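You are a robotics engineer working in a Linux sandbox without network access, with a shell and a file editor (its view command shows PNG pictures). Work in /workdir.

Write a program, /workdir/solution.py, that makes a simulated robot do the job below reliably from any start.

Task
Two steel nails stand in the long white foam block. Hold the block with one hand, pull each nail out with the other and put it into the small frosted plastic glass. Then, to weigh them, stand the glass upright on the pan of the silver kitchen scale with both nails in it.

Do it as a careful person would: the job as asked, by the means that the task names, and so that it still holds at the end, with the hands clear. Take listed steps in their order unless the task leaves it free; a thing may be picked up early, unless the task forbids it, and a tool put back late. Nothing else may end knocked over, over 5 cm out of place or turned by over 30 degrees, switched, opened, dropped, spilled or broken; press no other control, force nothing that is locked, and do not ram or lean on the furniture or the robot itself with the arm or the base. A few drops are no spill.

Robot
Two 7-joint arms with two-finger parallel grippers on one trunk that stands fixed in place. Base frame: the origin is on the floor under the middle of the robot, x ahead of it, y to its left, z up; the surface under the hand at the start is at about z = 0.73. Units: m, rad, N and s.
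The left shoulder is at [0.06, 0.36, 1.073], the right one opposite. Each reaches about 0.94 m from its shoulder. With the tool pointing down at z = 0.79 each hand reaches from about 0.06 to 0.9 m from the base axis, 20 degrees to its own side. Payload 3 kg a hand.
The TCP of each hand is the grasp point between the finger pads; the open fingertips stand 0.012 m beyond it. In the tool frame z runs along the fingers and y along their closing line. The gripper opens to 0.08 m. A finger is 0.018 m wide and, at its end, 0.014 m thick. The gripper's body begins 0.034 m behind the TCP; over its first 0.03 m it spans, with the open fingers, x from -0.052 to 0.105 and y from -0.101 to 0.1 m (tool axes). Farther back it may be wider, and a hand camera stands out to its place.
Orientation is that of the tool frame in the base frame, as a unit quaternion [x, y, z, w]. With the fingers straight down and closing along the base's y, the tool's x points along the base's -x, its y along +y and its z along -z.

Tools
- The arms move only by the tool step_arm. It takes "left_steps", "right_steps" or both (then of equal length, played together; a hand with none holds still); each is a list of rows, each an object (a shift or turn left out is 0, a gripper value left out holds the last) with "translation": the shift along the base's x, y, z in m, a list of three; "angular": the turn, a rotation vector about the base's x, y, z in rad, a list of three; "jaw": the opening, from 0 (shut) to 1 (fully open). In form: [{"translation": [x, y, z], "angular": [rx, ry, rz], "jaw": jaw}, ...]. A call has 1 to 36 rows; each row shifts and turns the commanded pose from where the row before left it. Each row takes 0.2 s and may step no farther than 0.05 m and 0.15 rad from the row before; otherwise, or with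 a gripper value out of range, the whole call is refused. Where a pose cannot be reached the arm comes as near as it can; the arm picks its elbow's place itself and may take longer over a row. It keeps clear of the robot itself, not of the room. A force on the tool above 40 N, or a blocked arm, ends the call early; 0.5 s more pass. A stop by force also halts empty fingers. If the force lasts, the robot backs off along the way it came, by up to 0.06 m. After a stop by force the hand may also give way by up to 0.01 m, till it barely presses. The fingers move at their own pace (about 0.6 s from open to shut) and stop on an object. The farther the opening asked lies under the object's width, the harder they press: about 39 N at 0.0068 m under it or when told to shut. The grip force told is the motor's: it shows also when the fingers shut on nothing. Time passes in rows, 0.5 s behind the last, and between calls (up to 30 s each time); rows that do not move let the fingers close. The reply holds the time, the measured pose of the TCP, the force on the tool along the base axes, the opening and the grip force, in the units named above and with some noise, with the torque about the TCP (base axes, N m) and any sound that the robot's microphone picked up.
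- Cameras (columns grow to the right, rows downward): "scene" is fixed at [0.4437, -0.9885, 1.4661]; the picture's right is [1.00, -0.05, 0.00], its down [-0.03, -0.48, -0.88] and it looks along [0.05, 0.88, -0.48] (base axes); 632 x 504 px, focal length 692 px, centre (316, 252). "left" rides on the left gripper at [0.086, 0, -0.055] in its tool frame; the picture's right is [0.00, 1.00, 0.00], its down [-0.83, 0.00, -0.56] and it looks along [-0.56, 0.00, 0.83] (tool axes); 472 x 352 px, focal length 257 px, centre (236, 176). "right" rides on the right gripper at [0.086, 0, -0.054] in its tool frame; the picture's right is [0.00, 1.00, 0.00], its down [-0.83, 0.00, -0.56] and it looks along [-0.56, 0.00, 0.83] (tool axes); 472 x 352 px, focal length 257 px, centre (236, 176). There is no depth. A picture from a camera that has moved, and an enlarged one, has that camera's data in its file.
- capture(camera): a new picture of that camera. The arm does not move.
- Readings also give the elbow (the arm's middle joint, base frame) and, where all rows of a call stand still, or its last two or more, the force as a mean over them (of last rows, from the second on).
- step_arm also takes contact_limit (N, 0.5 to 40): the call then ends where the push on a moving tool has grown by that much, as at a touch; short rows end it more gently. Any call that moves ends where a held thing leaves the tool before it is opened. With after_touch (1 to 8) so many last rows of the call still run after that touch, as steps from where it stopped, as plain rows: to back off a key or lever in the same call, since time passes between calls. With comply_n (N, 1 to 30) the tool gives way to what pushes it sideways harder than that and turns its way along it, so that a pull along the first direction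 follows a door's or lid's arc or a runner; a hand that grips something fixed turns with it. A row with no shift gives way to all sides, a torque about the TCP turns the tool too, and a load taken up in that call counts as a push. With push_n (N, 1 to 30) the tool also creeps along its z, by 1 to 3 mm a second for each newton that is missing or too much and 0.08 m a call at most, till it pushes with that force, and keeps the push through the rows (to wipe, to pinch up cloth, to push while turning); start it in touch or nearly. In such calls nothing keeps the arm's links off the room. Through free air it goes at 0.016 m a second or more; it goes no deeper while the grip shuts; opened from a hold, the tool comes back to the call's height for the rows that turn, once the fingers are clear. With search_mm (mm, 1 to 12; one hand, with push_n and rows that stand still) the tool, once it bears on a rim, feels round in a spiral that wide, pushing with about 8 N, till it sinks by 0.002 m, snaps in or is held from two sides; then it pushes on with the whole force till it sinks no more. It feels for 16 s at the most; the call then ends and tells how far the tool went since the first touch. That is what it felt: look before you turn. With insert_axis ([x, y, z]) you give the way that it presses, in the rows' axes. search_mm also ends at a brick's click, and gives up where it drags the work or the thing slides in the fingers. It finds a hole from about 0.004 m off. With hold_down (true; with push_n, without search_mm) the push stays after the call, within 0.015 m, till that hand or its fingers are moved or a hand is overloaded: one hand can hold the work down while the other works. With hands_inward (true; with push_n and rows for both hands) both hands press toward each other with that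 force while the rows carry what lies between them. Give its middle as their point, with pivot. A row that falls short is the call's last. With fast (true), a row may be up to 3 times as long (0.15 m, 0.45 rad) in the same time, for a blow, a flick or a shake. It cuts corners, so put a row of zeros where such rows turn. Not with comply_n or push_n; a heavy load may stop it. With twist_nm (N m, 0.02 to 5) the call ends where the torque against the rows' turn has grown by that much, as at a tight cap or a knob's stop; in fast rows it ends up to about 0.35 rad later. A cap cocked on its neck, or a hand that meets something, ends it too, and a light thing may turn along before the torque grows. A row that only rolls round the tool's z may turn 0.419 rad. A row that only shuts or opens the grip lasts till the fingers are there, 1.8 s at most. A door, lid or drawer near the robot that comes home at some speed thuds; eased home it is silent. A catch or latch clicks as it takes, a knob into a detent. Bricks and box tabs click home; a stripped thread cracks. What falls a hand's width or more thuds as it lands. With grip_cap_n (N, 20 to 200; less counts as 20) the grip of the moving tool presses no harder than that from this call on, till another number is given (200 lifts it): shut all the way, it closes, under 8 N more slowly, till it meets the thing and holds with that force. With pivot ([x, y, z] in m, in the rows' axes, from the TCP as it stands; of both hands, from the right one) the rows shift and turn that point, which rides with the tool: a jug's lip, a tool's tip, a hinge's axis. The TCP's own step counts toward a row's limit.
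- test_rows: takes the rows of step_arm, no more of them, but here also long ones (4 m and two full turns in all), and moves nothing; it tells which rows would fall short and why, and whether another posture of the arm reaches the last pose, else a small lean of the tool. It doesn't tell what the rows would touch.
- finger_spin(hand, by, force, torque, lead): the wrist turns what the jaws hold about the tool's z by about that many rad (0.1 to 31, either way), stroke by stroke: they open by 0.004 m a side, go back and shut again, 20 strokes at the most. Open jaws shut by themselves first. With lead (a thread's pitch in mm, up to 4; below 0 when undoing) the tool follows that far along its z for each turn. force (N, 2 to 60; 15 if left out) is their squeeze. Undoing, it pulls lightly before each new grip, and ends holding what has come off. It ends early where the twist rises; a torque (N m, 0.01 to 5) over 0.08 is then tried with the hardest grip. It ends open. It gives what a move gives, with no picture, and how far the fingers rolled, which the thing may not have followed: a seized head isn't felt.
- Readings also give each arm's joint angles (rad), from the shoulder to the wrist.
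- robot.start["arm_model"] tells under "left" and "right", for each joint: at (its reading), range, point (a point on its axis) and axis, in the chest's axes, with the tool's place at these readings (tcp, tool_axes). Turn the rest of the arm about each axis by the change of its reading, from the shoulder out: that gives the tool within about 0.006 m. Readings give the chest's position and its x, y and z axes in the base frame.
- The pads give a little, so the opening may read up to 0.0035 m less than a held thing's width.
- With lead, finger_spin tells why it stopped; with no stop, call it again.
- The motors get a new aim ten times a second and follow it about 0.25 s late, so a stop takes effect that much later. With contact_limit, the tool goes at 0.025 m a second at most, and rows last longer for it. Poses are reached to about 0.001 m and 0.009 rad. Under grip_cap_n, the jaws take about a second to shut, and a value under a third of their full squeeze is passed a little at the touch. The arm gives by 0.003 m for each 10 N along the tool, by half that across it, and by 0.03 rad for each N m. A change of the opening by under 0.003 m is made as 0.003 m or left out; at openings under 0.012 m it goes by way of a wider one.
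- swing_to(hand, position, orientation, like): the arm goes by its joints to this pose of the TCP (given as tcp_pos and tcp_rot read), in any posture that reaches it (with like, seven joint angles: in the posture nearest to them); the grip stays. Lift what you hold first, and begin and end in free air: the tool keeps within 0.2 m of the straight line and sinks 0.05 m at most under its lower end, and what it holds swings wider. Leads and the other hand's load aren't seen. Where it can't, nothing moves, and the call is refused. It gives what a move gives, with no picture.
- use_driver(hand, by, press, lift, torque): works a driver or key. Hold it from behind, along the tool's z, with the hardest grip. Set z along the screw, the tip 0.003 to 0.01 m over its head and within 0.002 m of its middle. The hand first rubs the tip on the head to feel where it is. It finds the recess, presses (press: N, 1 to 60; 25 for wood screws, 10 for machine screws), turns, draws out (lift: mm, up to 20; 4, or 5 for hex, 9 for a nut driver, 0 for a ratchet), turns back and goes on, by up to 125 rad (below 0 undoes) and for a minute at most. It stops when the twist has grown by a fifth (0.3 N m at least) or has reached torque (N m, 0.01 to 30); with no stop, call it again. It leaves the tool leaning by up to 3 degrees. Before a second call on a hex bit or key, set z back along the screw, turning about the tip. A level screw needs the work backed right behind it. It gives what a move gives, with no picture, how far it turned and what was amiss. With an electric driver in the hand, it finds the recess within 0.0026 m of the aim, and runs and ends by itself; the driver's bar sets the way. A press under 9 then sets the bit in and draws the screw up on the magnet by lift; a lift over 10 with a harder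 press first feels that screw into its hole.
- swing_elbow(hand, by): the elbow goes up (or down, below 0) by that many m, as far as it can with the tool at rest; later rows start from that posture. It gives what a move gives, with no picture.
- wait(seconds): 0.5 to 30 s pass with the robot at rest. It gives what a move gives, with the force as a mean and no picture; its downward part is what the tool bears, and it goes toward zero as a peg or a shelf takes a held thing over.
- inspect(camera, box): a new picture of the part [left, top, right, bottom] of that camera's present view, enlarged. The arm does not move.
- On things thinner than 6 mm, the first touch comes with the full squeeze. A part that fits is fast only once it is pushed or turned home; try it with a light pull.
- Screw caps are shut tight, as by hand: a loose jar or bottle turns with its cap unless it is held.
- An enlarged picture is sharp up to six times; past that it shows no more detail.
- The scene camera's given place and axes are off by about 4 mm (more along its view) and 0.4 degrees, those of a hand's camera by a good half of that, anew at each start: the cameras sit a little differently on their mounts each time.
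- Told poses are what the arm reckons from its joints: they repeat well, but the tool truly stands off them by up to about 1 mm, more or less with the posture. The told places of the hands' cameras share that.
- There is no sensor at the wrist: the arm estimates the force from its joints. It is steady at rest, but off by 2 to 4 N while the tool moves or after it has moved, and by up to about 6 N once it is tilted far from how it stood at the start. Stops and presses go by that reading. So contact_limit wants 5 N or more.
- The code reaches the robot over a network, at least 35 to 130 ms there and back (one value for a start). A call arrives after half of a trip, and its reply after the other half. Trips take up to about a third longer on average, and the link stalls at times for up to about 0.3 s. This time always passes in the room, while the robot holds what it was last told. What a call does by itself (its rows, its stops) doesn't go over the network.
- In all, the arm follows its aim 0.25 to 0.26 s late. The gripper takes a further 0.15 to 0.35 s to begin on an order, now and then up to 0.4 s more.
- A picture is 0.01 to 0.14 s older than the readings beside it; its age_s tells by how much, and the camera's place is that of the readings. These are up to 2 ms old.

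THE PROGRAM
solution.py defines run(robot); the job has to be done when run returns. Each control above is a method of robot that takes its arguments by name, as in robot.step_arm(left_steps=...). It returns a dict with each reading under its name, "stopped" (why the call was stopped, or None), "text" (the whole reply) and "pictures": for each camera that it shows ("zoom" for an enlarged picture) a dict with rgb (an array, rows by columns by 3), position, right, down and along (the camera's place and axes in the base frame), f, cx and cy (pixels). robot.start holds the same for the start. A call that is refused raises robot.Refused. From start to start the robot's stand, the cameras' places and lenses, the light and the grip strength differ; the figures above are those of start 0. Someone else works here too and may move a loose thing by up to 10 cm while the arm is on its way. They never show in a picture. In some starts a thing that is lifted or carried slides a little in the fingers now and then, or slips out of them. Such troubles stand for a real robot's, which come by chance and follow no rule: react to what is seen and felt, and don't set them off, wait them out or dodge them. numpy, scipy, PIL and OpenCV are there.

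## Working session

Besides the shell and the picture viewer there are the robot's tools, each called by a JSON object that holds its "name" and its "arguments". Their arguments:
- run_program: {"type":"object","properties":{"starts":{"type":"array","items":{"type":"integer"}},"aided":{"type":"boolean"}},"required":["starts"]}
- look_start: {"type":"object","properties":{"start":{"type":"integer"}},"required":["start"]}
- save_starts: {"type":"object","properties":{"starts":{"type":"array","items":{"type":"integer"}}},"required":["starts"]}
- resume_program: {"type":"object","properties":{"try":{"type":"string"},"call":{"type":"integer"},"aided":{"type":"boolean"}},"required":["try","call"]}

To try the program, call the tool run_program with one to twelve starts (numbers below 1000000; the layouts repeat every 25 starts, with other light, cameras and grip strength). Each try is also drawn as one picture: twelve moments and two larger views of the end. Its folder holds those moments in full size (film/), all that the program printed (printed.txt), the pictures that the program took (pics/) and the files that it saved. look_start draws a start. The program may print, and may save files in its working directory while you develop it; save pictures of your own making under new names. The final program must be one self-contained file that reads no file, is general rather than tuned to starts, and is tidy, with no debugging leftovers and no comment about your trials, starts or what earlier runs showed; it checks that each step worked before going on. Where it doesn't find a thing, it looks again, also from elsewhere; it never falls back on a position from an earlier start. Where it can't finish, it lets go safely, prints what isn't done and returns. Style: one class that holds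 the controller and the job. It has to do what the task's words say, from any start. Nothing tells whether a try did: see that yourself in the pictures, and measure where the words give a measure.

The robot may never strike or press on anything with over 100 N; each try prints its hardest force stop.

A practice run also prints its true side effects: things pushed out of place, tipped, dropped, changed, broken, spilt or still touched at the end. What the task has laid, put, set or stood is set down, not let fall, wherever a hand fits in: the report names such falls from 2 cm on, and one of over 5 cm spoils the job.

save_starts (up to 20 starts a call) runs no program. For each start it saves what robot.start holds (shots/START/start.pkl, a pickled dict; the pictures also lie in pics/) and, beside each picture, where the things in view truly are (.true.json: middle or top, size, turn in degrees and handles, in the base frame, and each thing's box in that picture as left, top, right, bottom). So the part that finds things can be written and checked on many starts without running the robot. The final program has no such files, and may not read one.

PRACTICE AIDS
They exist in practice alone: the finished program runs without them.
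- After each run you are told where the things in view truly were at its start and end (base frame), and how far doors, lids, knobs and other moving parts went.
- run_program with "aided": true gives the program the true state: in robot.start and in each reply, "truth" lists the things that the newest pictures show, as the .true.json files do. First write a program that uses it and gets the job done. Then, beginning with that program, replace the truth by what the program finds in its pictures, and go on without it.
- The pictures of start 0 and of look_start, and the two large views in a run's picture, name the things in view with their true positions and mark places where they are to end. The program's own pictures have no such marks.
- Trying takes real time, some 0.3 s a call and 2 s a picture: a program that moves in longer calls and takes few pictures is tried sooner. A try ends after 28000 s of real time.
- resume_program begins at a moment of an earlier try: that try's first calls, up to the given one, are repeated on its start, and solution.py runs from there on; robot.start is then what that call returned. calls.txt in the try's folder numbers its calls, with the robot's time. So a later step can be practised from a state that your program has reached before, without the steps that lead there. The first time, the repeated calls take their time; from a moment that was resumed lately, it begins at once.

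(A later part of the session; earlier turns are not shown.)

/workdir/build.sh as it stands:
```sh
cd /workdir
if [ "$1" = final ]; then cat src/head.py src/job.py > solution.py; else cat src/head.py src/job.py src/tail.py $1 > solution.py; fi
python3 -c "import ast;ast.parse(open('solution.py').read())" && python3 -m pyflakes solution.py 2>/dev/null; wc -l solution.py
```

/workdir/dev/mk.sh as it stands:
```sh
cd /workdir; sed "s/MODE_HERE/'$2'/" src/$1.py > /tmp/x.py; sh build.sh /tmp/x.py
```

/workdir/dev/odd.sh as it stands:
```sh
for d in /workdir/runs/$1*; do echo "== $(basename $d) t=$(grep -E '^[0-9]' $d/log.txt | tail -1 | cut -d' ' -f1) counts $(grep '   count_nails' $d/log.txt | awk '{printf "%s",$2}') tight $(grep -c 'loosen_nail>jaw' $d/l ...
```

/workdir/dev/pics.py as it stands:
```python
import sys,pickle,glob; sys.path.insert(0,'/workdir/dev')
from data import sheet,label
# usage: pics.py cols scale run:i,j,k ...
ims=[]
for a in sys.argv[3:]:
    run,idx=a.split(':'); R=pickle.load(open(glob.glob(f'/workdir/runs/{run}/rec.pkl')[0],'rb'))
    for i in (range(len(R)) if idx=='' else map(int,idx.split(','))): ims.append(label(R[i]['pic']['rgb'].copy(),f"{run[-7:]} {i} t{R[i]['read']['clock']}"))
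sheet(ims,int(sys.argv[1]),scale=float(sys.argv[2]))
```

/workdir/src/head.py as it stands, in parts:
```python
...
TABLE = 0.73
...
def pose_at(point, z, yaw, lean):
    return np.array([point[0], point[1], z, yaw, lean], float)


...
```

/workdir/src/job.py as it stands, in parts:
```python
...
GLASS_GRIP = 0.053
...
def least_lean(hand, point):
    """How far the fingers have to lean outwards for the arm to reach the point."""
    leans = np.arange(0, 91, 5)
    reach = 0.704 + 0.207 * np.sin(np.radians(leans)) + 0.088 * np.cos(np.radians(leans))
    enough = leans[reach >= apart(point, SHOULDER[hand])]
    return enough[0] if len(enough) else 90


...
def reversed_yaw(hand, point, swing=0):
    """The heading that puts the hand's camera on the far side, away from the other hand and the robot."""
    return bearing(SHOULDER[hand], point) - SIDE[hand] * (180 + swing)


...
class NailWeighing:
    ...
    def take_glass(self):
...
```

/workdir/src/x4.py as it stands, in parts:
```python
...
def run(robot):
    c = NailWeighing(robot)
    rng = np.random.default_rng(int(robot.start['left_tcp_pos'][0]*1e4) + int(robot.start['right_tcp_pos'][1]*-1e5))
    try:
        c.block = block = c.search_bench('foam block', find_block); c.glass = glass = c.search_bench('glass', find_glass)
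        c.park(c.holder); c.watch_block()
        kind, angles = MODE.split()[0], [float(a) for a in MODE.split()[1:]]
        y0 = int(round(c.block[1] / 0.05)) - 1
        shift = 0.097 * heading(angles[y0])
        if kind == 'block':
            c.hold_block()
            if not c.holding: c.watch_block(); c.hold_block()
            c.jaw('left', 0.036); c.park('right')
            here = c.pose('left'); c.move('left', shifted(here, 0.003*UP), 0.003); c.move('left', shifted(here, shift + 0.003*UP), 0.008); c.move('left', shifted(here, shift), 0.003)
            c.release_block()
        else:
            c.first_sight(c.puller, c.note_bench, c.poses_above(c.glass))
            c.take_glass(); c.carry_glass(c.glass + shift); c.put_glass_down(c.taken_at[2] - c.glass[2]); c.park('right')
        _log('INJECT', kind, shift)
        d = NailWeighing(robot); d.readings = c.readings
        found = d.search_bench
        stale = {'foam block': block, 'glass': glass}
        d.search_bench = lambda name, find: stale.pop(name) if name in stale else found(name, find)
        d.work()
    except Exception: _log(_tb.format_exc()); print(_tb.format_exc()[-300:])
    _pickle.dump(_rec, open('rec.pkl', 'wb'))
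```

```bash
cd /workdir && sh dev/odd.sh 028 130
```

```text
== 028_start6 t=135.4 counts 122 tight 0 carry [0.41  0.018 0.822] gaps 0.0243 0.0374 0.0343 
      1    FALSE glass_is_still_there
      1    FALSE move right [  0.778   0.001   0.78  179.198  -0.229] 0.003
      1    FALSE move right [  0.778   0.002   0.78  179.312   0.116] 0.003
      1    FALSE move right [  0.779   0.002   0.78  179.312   0.231] 0.003
      1    FALSE move right [  0.799   0.035   0.862 179.312   0.231] 0.02
      1    FALSE reaches right [  0.777   0.      0.783 106.677  -5.   ]
      1    FALSE reaches right [ 0.777  0.     0.783 81.677 -5.   ]
== 028_start7 t=139.9 counts 122 tight 0 carry [ 0.412 -0.034  0.812] gaps 0.0334 0.1034 0.1094 
      1    FALSE glass_is_still_there
      1    FALSE move right [  0.819  -0.098   0.779 175.415   0.096] 0.003
      1    FALSE move right [  0.847  -0.099   0.794 175.758   0.233] 0.02
      1    TRUE MOVE polystyrene foam block [0.751, 0.051, 0.776] [0.849, 0.046, 0.776] -180.0
== 028_start8 t=193.0 counts 122 tight 0 carry [0.409 0.071 0.822] gaps 0.0189 -0.05 -0.0558 
      1    FALSE glass_is_still_there
      1    FALSE move right [  0.689   0.073   0.813 182.864   0.112] 0.01
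      1    FALSE move right [  0.69    0.075   0.78  183.094  -0.13 ] 0.003
```

```bash
cd /workdir && python3 - <<'EOF'
s=open('src/x4.py').read()
s=s.replace("            c.take_glass(); c.carry","            c.grips_on_glass = lambda hand: [pose_at(c.glass, TABLE + GLASS_GRIP, reversed_yaw(hand, c.glass, sw), -least_lean(hand, c.glass + 1.1*shift)) for sw in (0, -25, -50)]\n            c.take_glass(); c.carry")
open('src/x4.py','w').write(s)
EOF
sh dev/mk.sh x4 'glass 180 -100 10'
```

```text
1238 solution.py
```

{"name": "run_program", "arguments": {"starts": [9,10,11], "aided": true}}

```text
start 9: the program ran to its end; ended at 135 s after 109 calls; force stops 0; side effects: none; picture: runs/029_start9/film.png
truly, at the start (base frame, m): polystyrene foam block middle [0.75, 0.1, 0.776], turned -180.0 degrees; frosted plastic glass middle [0.75, -0.05, 0.763], turned 90.0 degrees; kitchen scale pan top [0.412, 0.02, 0.748], turned 90.0 degrees; plastic bowl middle [0.62, -0.18, 0.761], turned 90.0 degrees; wooden cube middle [0.705, -0.325, 0.75], turned 60.0 degrees; wooden cube middle [0.52, -0.312, 0.75], turned 98.0 degrees; steel nail middle [0.701, 0.103, 0.835], turned -180.0 degrees; wooden cube middle [0.645, -0.395, 0.75], turned 102.0 degrees; kitchen scale tare button middle [0.516, 0.075, 0.749], slid to -0.0 (shut 0.0, open 0.002); plastic bowl middle [0.506, 0.374, 0.761], turned 90.0 degrees; teaspoon middle [0.39, 0.19, 0.737], turned 170.0 degrees; steel nail middle [0.795, 0.102, 0.835], turned -180.0 degrees; wooden cube middle [0.615, -0.455, 0.75], turned 117.0 degrees; kitchen scale middle [0.43, 0.02, 0.739], turned 90.0 degrees; funnel middle [0.35, -0.2, 0.792], turned 110.0 degrees; wooden cube middle [0.715,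 -0.51, 0.75], turned 131.0 degrees
truly, at the end (base frame, m): polystyrene foam block middle [0.751, 0.103, 0.776], turned 180.0 degrees; frosted plastic glass middle [0.409, 0.021, 0.781], turned 91.0 degrees; kitchen scale pan top [0.412, 0.02, 0.748], turned 90.0 degrees; steel nail middle [0.396, 0.016, 0.786], turned 166.0 degrees; steel nail middle [0.423, 0.026, 0.787], turned 165.0 degrees; kitchen scale middle [0.43, 0.02, 0.739], turned 90.0 degrees; plastic bowl middle [0.506, 0.374, 0.761], turned 90.0 degrees; kitchen scale tare button middle [0.516, 0.075, 0.749], slid to -0.0 (shut 0.0, open 0.002); teaspoon middle [0.39, 0.19, 0.737], turned 170.0 degrees; funnel middle [0.35, -0.2, 0.792], turned 110.0 degrees; crumpled tissue middle [0.357, 0.495, 0.747], its own corners [[0.382, 0.55, 0.752], [0.391, 0.556, 0.759], [0.292, 0.525, 0.739], [0.296, 0.526, 0.734]], 28% lying open; deep plastic plate middle [0.338, 0.485, 0.746], turned 90.0 degrees; plastic bowl middle [0.62, -0.18, 0.761], turned 90.0 degrees; wooden cube middle [0.52, -0.312, 0.75], turned 98.0 degrees
truly, parts that move: kitchen scale tare button slides from 0 (shut) to 2 (open) mm: -0 at the start, -0 to -0 on the way, -0 at the end
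Done: the glass stands on the scale with both nails in it.

start 10: the program ran to its end; ended at 159 s after 128 calls; force stops 0; side effects: none; picture: runs/029_start10/film.png
truly, at the start (base frame, m): polystyrene foam block middle [0.75, 0.05, 0.776], turned -180.0 degrees; frosted plastic glass middle [0.75, -0.1, 0.763], turned 90.0 degrees; kitchen scale pan top [0.412, -0.03, 0.748], turned 90.0 degrees; steel nail middle [0.701, 0.053, 0.835], turned -180.0 degrees; steel nail middle [0.795, 0.052, 0.835], turned -180.0 degrees; funnel middle [0.35, -0.25, 0.792], turned 110.0 degrees; wooden cube middle [0.52, -0.362, 0.75], turned 98.0 degrees; plastic bowl middle [0.506, 0.324, 0.761], turned 90.0 degrees; plastic bowl middle [0.62, -0.23, 0.761], turned 90.0 degrees; kitchen scale tare button middle [0.516, 0.025, 0.749], slid to -0.0 (shut 0.0, open 0.002); plastic spoon middle [0.932, 0.346, 0.785], turned 31.0 degrees; sorting tray middle [0.37, -0.46, 0.745], turned 93.0 degrees; wooden cube middle [0.645, -0.445, 0.75], turned 102.0 degrees; wooden cube middle [0.705, -0.375, 0.75], turned 60.0 degrees; kitchen scale middle [0.43, -0.03, 0.739], turned 90.0 degrees; large plastic mug middle [0.949, 0.34, 0.773], turned -60.0 degrees
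truly, at the end (base frame, m): polystyrene foam block middle [0.751, 0.048, 0.776], turned -180.0 degrees; frosted plastic glass middle [0.408, -0.027, 0.781], turned 90.0 degrees; kitchen scale pan top [0.412, -0.03, 0.748], turned 90.0 degrees; steel nail middle [0.394, -0.032, 0.787], turned -160.0 degrees; steel nail middle [0.42, -0.022, 0.786], turned 177.0 degrees; kitchen scale middle [0.43, -0.03, 0.739], turned 90.0 degrees; plastic bowl middle [0.506, 0.324, 0.761], turned 90.0 degrees; kitchen scale tare button middle [0.516, 0.025, 0.749], slid to -0.0 (shut 0.0, open 0.002); teaspoon middle [0.39, 0.14, 0.737], turned 170.0 degrees; funnel middle [0.35, -0.25, 0.792], turned 110.0 degrees; crumpled tissue middle [0.357, 0.445, 0.747], its own corners [[0.381, 0.5, 0.752], [0.391, 0.506, 0.759], [0.292, 0.475, 0.739], [0.296, 0.476, 0.734]], 28% lying open; deep plastic plate middle [0.338, 0.435, 0.746], turned 90.0 degrees; plastic bowl middle [0.62, -0.23, 0.761], turned 90.0 degrees; wooden cube middle [0.52, -0.362, 0.75], turned 98.0 degrees
truly, parts that move: kitchen scale tare button slides from 0 (shut) to 2 (open) mm: -0 at the start, -0 to -0 on the way, -0 at the end
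Done: the glass stands on the scale with both nails in it.

start 11: the program ran to its end; ended at 572 s after 552 calls; force stops 0; side effects: none; picture: runs/029_start11/film.png
truly, at the start (base frame, m): polystyrene foam block middle [0.75, 0.15, 0.776], turned -180.0 degrees; frosted plastic glass middle [0.75, 0.0, 0.763], turned 90.0 degrees; kitchen scale pan top [0.412, 0.07, 0.748], turned 90.0 degrees; plastic bowl middle [0.62, -0.13, 0.761], turned 90.0 degrees; plastic bowl middle [0.506, 0.424, 0.761], turned 90.0 degrees; kitchen scale tare button middle [0.516, 0.125, 0.749], slid to -0.0 (shut 0.0, open 0.002); teaspoon middle [0.39, 0.24, 0.737], turned 170.0 degrees; wooden cube middle [0.705, -0.275, 0.75], turned 60.0 degrees; wooden cube middle [0.52, -0.262, 0.75], turned 98.0 degrees; steel nail middle [0.795, 0.152, 0.835], turned -180.0 degrees; kitchen scale middle [0.43, 0.07, 0.739], turned 90.0 degrees; wooden cube middle [0.645, -0.345, 0.75], turned 102.0 degrees; funnel middle [0.35, -0.15, 0.792], turned 110.0 degrees; wooden cube middle [0.615, -0.405, 0.75], turned 117.0 degrees; crumpled tissue middle [0.357, 0.545, 0.747], its own corners [[0.382, 0.6, 0.752], [0.391, 0.606, 0.759], [0.292, 0.575, 0.739], [0.296, 0.576, 0.734]], 28% lying open; deep plastic plate middle [0.338, 0.535, 0.746], turned 90.0 degrees
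truly, at the end (base frame, m): polystyrene foam block middle [0.752, 0.161, 0.776], turned 178.0 degrees; frosted plastic glass middle [0.605, 0.033, 0.763], turned 159.0 degrees; kitchen scale pan top [0.412, 0.07, 0.748], turned 90.0 degrees; steel nail middle [0.793, 0.017, 0.732], turned -178.0 degrees; steel nail middle [0.604, 0.034, 0.764], turned -4.0 degrees; plastic bowl middle [0.506, 0.424, 0.761], turned 90.0 degrees; teaspoon middle [0.39, 0.24, 0.737], turned 170.0 degrees; plastic bowl middle [0.62, -0.13, 0.761], turned 90.0 degrees; crumpled tissue middle [0.357, 0.545, 0.747], its own corners [[0.382, 0.6, 0.752], [0.391, 0.606, 0.759], [0.292, 0.575, 0.739], [0.296, 0.576, 0.734]], 28% lying open; deep plastic plate middle [0.338, 0.535, 0.746], turned 90.0 degrees; kitchen scale tare button middle [0.516, 0.125, 0.749], slid to -0.0 (shut 0.0, open 0.002); wooden cube middle [0.705, -0.275, 0.75], turned 60.0 degrees; kitchen scale middle [0.43, 0.07, 0.739], turned 90.0 degrees; wooden cube middle [0.52, -0.262, 0.75], turned 98.0 degrees
truly, parts that move: kitchen scale tare button slides from 0 (shut) to 2 (open) mm: -0 at the start, -0 to -0 on the way, -0 at the end
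Not done: 1 of 2 nails were seen in the glass.
Not done: the glass does not stand on the scale.
```

```bash
cd /workdir && sh dev/odd.sh 029 130; grep -h INJECT runs/029*/log.txt
```

```text
== 029_start10 t=158.8 counts 122 tight 0 carry [ 0.41  -0.027  0.813] gaps 0.0337 -0.055 -0.0536 
      1    FALSE glass_is_still_there
      1    FALSE move right [  0.654  -0.099   0.78  200.282  -0.02 ] 0.003
== 029_start11 t=571.8 counts 11 tight 0 carry [0.662 0.076 0.82 ] gaps 0.0184 0.096 
     12          find_glass None
      2          roomiest None
      3    FALSE glass_is_still_there
      1    FALSE move left [   0.799    0.001    0.739 -233.159  -10.004] 0.003
      1    FALSE move right [  0.573   0.008   0.95  215.662 -34.   ]
      1    FALSE move right [  0.577  -0.012   0.95  213.937 -34.   ]
      1    FALSE move right [  0.61    0.01    0.78  102.349 -61.894] 0.003
      1    FALSE move right [  0.611   0.01    0.78  102.508 -61.946] 0.003
      1    FALSE move right [  0.611   0.011   0.78  102.486 -60.945] 0.003
      1    FALSE move right [  0.613   0.007   0.95  113.605 -75.   ]
      1    FALSE move right [  0.662   0.076   0.78  205.594 -24.674] 0.003
      1    FALSE move right [  0.663   0.077   0.78  205.762 -24.848] 0.003
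      1    FALSE move right [  0.761   0.018   1.03  125.332  -2.973] 0.04
      1    FALSE move right [  0.846   0.016   0.78  207.618 -29.914] 0.003
      1    FALSE move right [ 0.679  0.027  1.014 60.151 10.   ]
      1    FALSE move right [ 0.791 -0.004  0.95  90.    15.   ]
      2    FALSE move right [ 0.792 -0.005  0.95  90.    15.   ]
      3    FALSE move right [ 0.792 -0.006  0.95  90.    15.   ]
      5    FALSE move right [ 0.792 -0.007  0.95  90.    15.   ]
      1    FALSE move right [ 0.793 -0.005  0.95  93.    15.   ]
      1    FALSE move right [ 0.798 -0.006  0.95  87.    15.   ]
      1    FALSE move right [ 0.799 -0.007  0.95  87.    15.   ]
      2    FALSE reaches left [   0.799   -0.002    0.745 -233.       0.   ]
      2    FALSE reaches left [   0.801   -0.004    0.745 -233.      15.   ]
      2    FALSE reaches left [  0.798  -0.      0.745 107.    -10.   ]
      2    FALSE reaches left [  0.799  -0.      0.745  87.    -10.   ]
      2    FALSE reaches left [  0.799  -0.002   0.745 107.      0.   ]
      2    FALSE reaches left [  0.8    -0.      0.745  67.    -10.   ]
      2    FALSE reaches left [  0.8    -0.005   0.745 107.     15.   ]
      2    FALSE reaches left [ 0.798 -0.005  0.745 67.    15.   ]
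      2    FALSE reaches left [ 0.799 -0.002  0.745 67.     0.   ]
      2    FALSE reaches left [ 0.799 -0.002  0.745 87.     0.   ]
      2    FALSE reaches left [ 0.799 -0.005  0.745 87.    15.   ]
      1    FALSE reaches right [  0.778  -0.003   1.029 100.151  10.   ]
      1    FALSE reaches right [  0.797  -0.001   0.745 142.    -10.   ]
      1    FALSE reaches right [  0.798  -0.      0.745 107.    -10.   ]
      1    FALSE reaches right [  0.798  -0.001   0.745 127.    -10.   ]
      1    FALSE reaches right [  0.799  -0.      0.745  87.    -10.   ]
      1    FALSE reaches right [  0.799  -0.002   0.745 107.      0.   ]
      1    FALSE reaches right [  0.799  -0.002   0.745 127.      0.   ]
      1    FALSE reaches right [  0.799  -0.002   0.745 142.      0.   ]
      1    FALSE reaches right [  0.8    -0.      0.745  67.    -10.   ]
      1    FALSE reaches right [  0.8    -0.001   0.745  32.    -10.   ]
      1    FALSE reaches right [  0.8    -0.001   0.745  47.    -10.   ]
      1    FALSE reaches right [  0.8    -0.005   0.745 107.     15.   ]
      1    FALSE reaches right [  0.801  -0.004   0.745 127.     15.   ]
      1    FALSE reaches right [  0.801  -0.004   0.745 142.     15.   ]
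      1    FALSE reaches right [  0.842   0.016   0.783 180.665 -25.   ]
      1    FALSE reaches right [ 0.731  0.038  0.986 80.151 10.   ]
      1    FALSE reaches right [ 0.775  0.007  1.029 98.247 10.   ]
      1    FALSE reaches right [ 0.775  0.007  1.029 98.276 10.   ]
      1    FALSE reaches right [ 0.775  0.007  1.029 98.355 10.   ]
      1    FALSE reaches right [ 0.775  0.007  1.029 98.378 10.   ]
      1    FALSE reaches right [ 0.775  0.007  1.029 98.381 10.   ]
      1    FALSE reaches right [ 0.775  0.008  1.029 98.359 10.   ]
      1    FALSE reaches right [ 0.776  0.007  1.029 98.281 10.   ]
      1    FALSE reaches right [ 0.776  0.007  1.029 98.41  10.   ]
      1    FALSE reaches right [ 0.776  0.008  1.029 98.47  10.   ]
      1    FALSE reaches right [ 0.796 -0.004  0.745 32.    15.   ]
      1    FALSE reaches right [ 0.797 -0.004  0.745 47.    15.   ]
      1    FALSE reaches right [ 0.798 -0.005  0.745 67.    15.   ]
      1    FALSE reaches right [ 0.799 -0.002  0.745 32.     0.   ]
      1    FALSE reaches right [ 0.799 -0.002  0.745 47.     0.   ]
      1    FALSE reaches right [ 0.799 -0.002  0.745 67.     0.   ]
      1    FALSE reaches right [ 0.799 -0.002  0.745 87.     0.   ]
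      1    FALSE reaches right [ 0.799 -0.005  0.745 87.    15.   ]
      1 80.6 r pull_nail>open_puller>jaw [0.796 0.154 0.901] 215/-40 w 0.0409/0.0361 g 4.0/0.0 F [-3.5, -1.2, 0.9]  ['heard: thud']
== 029_start9 t=134.6 counts 122 tight 0 carry [0.409 0.021 0.865] gaps 0.0308 0.0655 0.0634 
      1    FALSE glass_is_still_there
      1    FALSE move right [  0.734  -0.145   0.78  204.486  -0.024] 0.003
INJECT glass [-0.097  0.     0.   ]
INJECT glass [0.0955 0.0168 0.    ]
INJECT glass [-0.0168 -0.0955  0.    ]
```

```bash
cd /workdir && sed -n '/INJECT/,$p' runs/029_start11/log.txt | grep -v -E "      pic |find_block None" | sed -n 22,110p | sed -E 's/stopped in row ([0-9]+) \((right|left) hand\)/STOP\1/; s/  +/ /g' | awk '/FALSE reaches/{n++; if(n>4) next} {print}' | cut -c1-190
```

```text
 gap_between 0.0184
59.9 r come_down_on_glass>travel>move [ 0.746 -0.005 0.9 ] 207/-17 w 0.041/0.0027 g 4.5/23.1 F [-1.4, -2.0, 1.8] 
 find_glass [0.842, 0.016, 0.73]
 FALSE glass_is_still_there
 roomiest [0.836, 0.013, 0.811, 205.679, -25.0]
 gap_between 0.096
61.2 r come_down_on_glass>travel>move [0.836 0.014 0.901] 206/-25 w 0.041/0.0027 g 3.6/23.1 F [-1.3, -1.2, 1.8] 
 find_glass [0.8445, 0.017, 0.73]
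62.7 r come_down_on_glass>travel>move [0.839 0.014 0.834] 206/-25 w 0.041/0.0027 g 4.3/22.8 F [-3.3, -1.9, 2.1] 
 find_glass [0.8455, 0.017, 0.73]
63.8 r come_down_on_glass>travel>move [0.839 0.015 0.81 ] 206/-25 w 0.041/0.0027 g 4.4/23.2 F [-1.9, -0.8, 2.0] 
65.4 r put_nail_in_glass>open_puller>jaw [0.839 0.014 0.81 ] 206/-25 w 0.041/0.0125 g 4.6/0.1 F [-1.9, -0.9, 2.1] 
67.0 r open_puller>move_to_height>move [0.84 0.014 0.9 ] 206/-25 w 0.041/0.0125 g 4.1/0.1 F [-2.0, -1.8, 2.1] 
68.5 r count_nails_in_glass>travel>move [ 0.809 -0.001 0.902] 206/-34 w 0.041/0.08 g 4.4/0.0 F [-3.7, -1.4, 2.0] 
 find_glass [0.844, 0.0155, 0.73]
 find_glass [0.8445, 0.0145, 0.73]
 count_nails 1
 roomiest [0.795, 0.151, 0.859, 214.831, -40.0]
71.3 r pull_nail>travel>move [0.795 0.15 0.905] 215/-40 w 0.041/0.0357 g 3.7/0.1 F [-3.7, -0.6, 1.9] 
 find_standing_nails [[0.7968, 0.1534]]
74.5 r fetch_nail>pull_nail>move [0.797 0.154 0.862] 215/-40 w 0.0409/0.0357 g 3.9/0.1 F [-2.3, -2.0, 2.1] 
76.3 r pull_nail>close_puller>jaw [0.796 0.154 0.862] 215/-40 w 0.0409/0.0051 g 3.9/23.1 F [-2.0, -2.1, 1.8] 
77.5 r loosen_nail>move_to_height>move [0.796 0.154 0.866] 215/-40 w 0.0409/0.0051 g 4.4/23.0 F [-3.6, -1.9, -0.1] 
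78.8 r pull_nail>move_to_height>move [0.796 0.154 0.901] 215/-40 w 0.0409/0.0051 g 4.1/22.9 F [-3.4, -1.4, 0.8] ['heard: pop']
80.6 r pull_nail>open_puller>jaw [0.796 0.154 0.901] 215/-40 w 0.0409/0.0361 g 4.0/0.0 F [-3.5, -1.2, 0.9] ['heard: thud']
81.3 r open_puller>move_to_height>move [0.796 0.154 0.901] 215/-40 w 0.0409/0.0361 g 4.1/0.1 F [-3.4, -1.1, 0.9] 
 FALSE reaches right [ 0.731 0.038 0.986 80.151 10. ]
82.6 r travel>move_to_height>move [0.796 0.155 0.95 ] 215/-40 w 0.0409/0.0361 g 3.7/0.0 F [-4.2, -2.1, 0.8] 
85.7 r first_sight>travel>move [0.736 0.089 0.981] 138/-15 w 0.0409/0.08 g 4.1/0.0 F [-0.9, -2.4, 0.2] 
 FALSE move right [ 0.679 0.027 1.014 60.151 10. ]
 FALSE reaches right [ 0.778 -0.003 1.029 100.151 10. ]
88.4 r first_sight>travel>move [ 0.684 -0.036 1.072] 70/10 w 0.041/0.08 g 3.6/0.1 F [0.2, -0.6, 0.4] 
 find_standing_nails []
90.5 l pick_up_nail>release_block>jaw [0.627 0.15 0.801] 0/38 w 0.08/0.08 g 0.0/0.0 F [2.4, -0.6, 0.7] 
91.5 l pick_up_nail>release_block>move [0.578 0.151 0.86 ] 0/38 w 0.08/0.08 g 0.1/0.2 F [2.9, 0.1, -0.2] 
92.9 l pick_up_nail>release_block>move [0.576 0.299 0.901] 0/38 w 0.08/0.08 g 0.1/0.0 F [1.8, -1.2, 0.3] 
95.5 l park>travel>move [0.5 0.34 1.03] -0/-0 w 0.08/0.08 g 0.1/0.0 F [0.0, -2.4, -0.8] 
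98.5 l first_sight>travel>move [0.408 0.286 1.044] -85/15 w 0.08/0.08 g 0.1/0.2 F [1.1, -1.1, -0.4] 
 find_scale [0.428, 0.0683, -0.2473]
102.8 r first_sight>travel>move [0.71 0.057 1.066] 186/-34 w 0.08/0.08 g 0.1/0.1 F [-3.0, -3.3, 1.8] 
 find_block [0.7497, 0.1502, 0.2299]
 find_glass [0.8425, 0.016, 0.73]
 find_lying_nail [0.8, 0.0181, 87.0]
 roomiest [0.799, -0.007, 0.745, 87.0, 15.0]
 roomiest None
 FALSE reaches right [ 0.842 0.016 0.783 180.665 -25. ]
 roomiest [0.842, 0.016, 0.783, 205.665, -25.0]
106.2 r come_down_on_glass>travel>move [0.844 0.016 0.9 ] 206/-25 w 0.08/0.08 g 0.1/0.0 F [-2.8, -1.3, 1.5] 
 find_glass [0.8445, 0.0165, 0.73]
107.9 r come_down_on_glass>travel>move [0.843 0.016 0.83 ] 206/-25 w 0.08/0.08 g 0.0/0.0 F [-3.3, -2.1, 1.9] 
 find_glass [0.8455, 0.016, 0.73]
110.8 r come_down_on_glass>travel>move [0.846 0.016 0.783] 206/-25 w 0.08/0.08 g 0.0/0.0 F [-2.6, -1.9, 0.7] 
112.5 r close_on_glass>close_puller>jaw [0.846 0.016 0.783] 206/-25 w 0.08/0.0599 g 0.1/0.1 F [-2.6, -2.3, 0.6] 
114.3 r close_on_glass>close_puller>jaw [0.846 0.016 0.783] 206/-25 w 0.08/0.0549 g 0.0/8.9 F [-2.7, -2.2, 0.7] 
115.8 r carry_glass>move_to_height>move [0.846 0.015 0.82 ] 206/-25 w 0.08/0.0549 g 0.0/9.3 F [-1.9, -1.9, 2.0] 
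118.4 r move_glass_away>carry_glass>move [0.662 0.076 0.82 ] 206/-25 w 0.08/0.0549 g 0.1/9.6 F [-1.1, -0.9, 1.8] 
121.2 r set_down>move_to_height>move [0.663 0.077 0.794] 206/-25 w 0.08/0.0549 g 0.0/9.5 F [-2.5, -1.4, 0.6] STOP11: the force on the tool changed by as much as 
 FALSE move right [ 0.662 0.076 0.78 205.594 -24.674] 0.003
122.4 r set_down>move_to_height>move [0.662 0.077 0.793] 206/-25 w 0.08/0.0549 g 0.0/9.1 F [-3.2, -1.2, 2.9] STOP3: the force on the tool changed by as much as 
 FALSE move right [ 0.663 0.077 0.78 205.762 -24.848] 0.003
124.3 r put_glass_down>open_puller>jaw [0.662 0.076 0.793] 206/-24 w 0.08/0.08 g 0.0/0.0 F [-2.5, -1.4, 1.5] 
126.1 r open_puller>move_to_height>move [0.662 0.076 0.899] 206/-25 w 0.08/0.08 g 0.0/0.0 F [-2.4, -1.3, 1.1] 
127.1 r count_nails_in_glass>travel>move [0.628 0.054 0.903] 216/-34 w 0.08/0.08 g 0.1/0.0 F [-2.5, -0.7, 1.5] 
 find_glass None
 find_glass None
129.1 r first_sight>travel>move [0.622 0.067 1.066] 191/-34 w 0.08/0.08 g 0.0/0.0 F [-2.5, -2.9, 1.9] 
 find_block [0.7509, 0.1572, -1.2477]
 find_glass None
 find_glass None
130.5 r first_sight>travel>move [0.542 0.066 1.067] 195/-34 w 0.08/0.08 g 0.0/0.1 F [-3.4, -2.5, 3.1] 
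 find_block [0.7497, 0.1566, -1.5905]
 find_glass None
 find_glass None
132.1 r first_sight>travel>move [ 0.622 -0.008 1.066] 186/-34 w 0.08/0.08 g 0.0/0.1 F [-2.1, -2.3, 2.8] 
 find_block [0.7499, 0.1564, -1.349]
 find_glass None
 find_glass None
133.8 r first_sight>travel>move [0.671 0.118 1.067] 191/-34 w 0.08/0.08 g 0.1/0.1 F [-2.1, -3.1, 2.2] 
 find_block [0.7511, 0.1576, -1.3004]
 find_glass None
 find_glass None
135.3 r first_sight>travel>move [0.623 0.068 1.066] 191/-34 w 0.08/0.08 g 0.1/0.0 F [-2.7, -2.3, 2.3] 
 find_lying_glass [0.6128, 0.0374, 40.3236]
 find_block [0.751, 0.1569, -1.2831]
 find_glass None
 find_glass None
138.6 l park>travel>move [0.5 0.341 1.03 ] 0/-0 w 0.08/0.08 g 0.1/0.1 F [0.4, -1.6, 0.9] 
 roomiest [0.598, 0.024, 0.758, 40.324, 10.0]
 roomiest [0.613, 0.007, 0.783, 113.605, -75.0]
```

```bash
cd /workdir && for d in runs/02[14]* runs/02[6-9]*; do echo -n "$(basename $d): "; grep "pull_nail>close_puller>jaw" $d/log.txt | sed -E 's/.*\[ ?([0-9.]+) +(-?[0-9.]+) +([0-9.]+) *\] ([0-9]+)\/(-?[0-9]+) w [0-9.]+\/([0-9.]+).*/y\2 z\3 L\5 w\6;/' | tr '\n' ' '; echo; done; python3 dev/pics.py 2 1.0 029_start11:16,17 024_start464:13,14; grep -n "pic 1[3-7] " runs/029_start11/log.txt runs/024_start464/log.txt
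```

```text
021_start26: y0.056 z0.86 L0 w0.0024; y0.056 z0.858 L-15 w0.0024; 
021_start27: y0.154 z0.86 L-10 w0.0022; y0.154 z0.858 L-35 w0.0026; 
021_start28: y0.104 z0.859 L0 w0.0026; y0.103 z0.859 L-25 w0.0026; 
024_start1120: y0.153 z0.859 L-10 w0.0023; y0.152 z0.859 L-35 w0.0026; 
024_start1231: y0.103 z0.859 L-0 w0.0025; y0.101 z0.858 L-25 w0.0025; 
024_start131: y0.102 z0.859 L-0 w0.0024; y0.102 z0.86 L-26 w0.0024; 
024_start1342: y0.155 z0.859 L-10 w0.0025; y0.153 z0.859 L-40 w0.0025; 
024_start242: y0.153 z0.859 L-10 w0.0024; y0.149 z0.859 L-35 w0.0024; 
024_start353: y0.105 z0.859 L-0 w0.0026; y0.102 z0.859 L-25 w0.0026; 
024_start464: y0.154 z0.86 L-10 w0.0026; y0.154 z0.859 L-35 w0.0024; 
024_start575: y0.106 z0.858 L0 w0.0022; y0.106 z0.859 L-25 w0.0026; 
024_start686: y0.152 z0.859 L-10 w0.0026; y0.149 z0.859 L-36 w0.0026; 
024_start797: y0.155 z0.859 L-10 w0.0026; y0.153 z0.859 L-40 w0.0024; 
024_start808: y0.155 z0.859 L-10 w0.0027; y0.154 z0.859 L-40 w0.0027; 
024_start919: y0.153 z0.86 L-10 w0.0025; y0.152 z0.858 L-35 w0.0025; 
026_start0: y0.157 z0.859 L-10 w0.002; y0.156 z0.862 L-40 w0.0023; 
026_start1: y0.052 z0.859 L-0 w0.0022; y0.048 z0.859 L-20 w0.0025; 
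026_start2: y0.155 z0.86 L-10 w0.0027; y0.154 z0.86 L-35 w0.0024; 
027_start3: y0.158 z0.859 L-0 w0.0025; y0.156 z0.859 L-15 w0.0025; 
027_start4: y0.055 z0.859 L-0 w0.0022; y0.053 z0.859 L-15 w0.0025; 
027_start5: y0.092 z0.859 L-0 w0.0023; y0.091 z0.86 L-5 w0.0025; 
028_start6: y0.108 z0.86 L-5 w0.0025; y0.108 z0.858 L-25 w0.0025; 
028_start7: y0.056 z0.859 L-0 w0.0026; y0.056 z0.858 L-15 w0.0023; 
028_start8: y0.153 z0.859 L-10 w0.0026; y0.153 z0.859 L-35 w0.0026; 
029_start10: y0.053 z0.858 L0 w0.0026; y0.052 z0.86 L-15 w0.0026; 
029_start11: y0.154 z0.859 L-10 w0.0027; y0.154 z0.862 L-40 w0.0051; 
029_start9: y0.107 z0.858 L-0 w0.0022; y0.106 z0.859 L-25 w0.0024; 
runs/029_start11/log.txt:76:      pic 13 right glass_is_still_there>first_sight>look
runs/029_start11/log.txt:78:      pic 14 right put_nail_in_glass>count_nails_in_glass>look
runs/029_start11/log.txt:79:      pic 15 right put_nail_in_glass>count_nails_in_glass>magnify
runs/029_start11/log.txt:84:      pic 16 right fetch_nail>pull_nail>look
runs/029_start11/log.txt:98:      pic 17 right watch_block>first_sight>look
runs/024_start464/log.txt:62:      pic 13 right glass_is_still_there>first_sight>look
runs/024_start464/log.txt:68:      pic 14 right glass_is_still_there>first_sight>look
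runs/024_start464/log.txt:70:      pic 15 right put_nail_in_glass>count_nails_in_glass>look
runs/024_start464/log.txt:71:      pic 16 right put_nail_in_glass>count_nails_in_glass>magnify
runs/024_start464/log.txt:79:      pic 17 left watch_scale>first_sight>look
```

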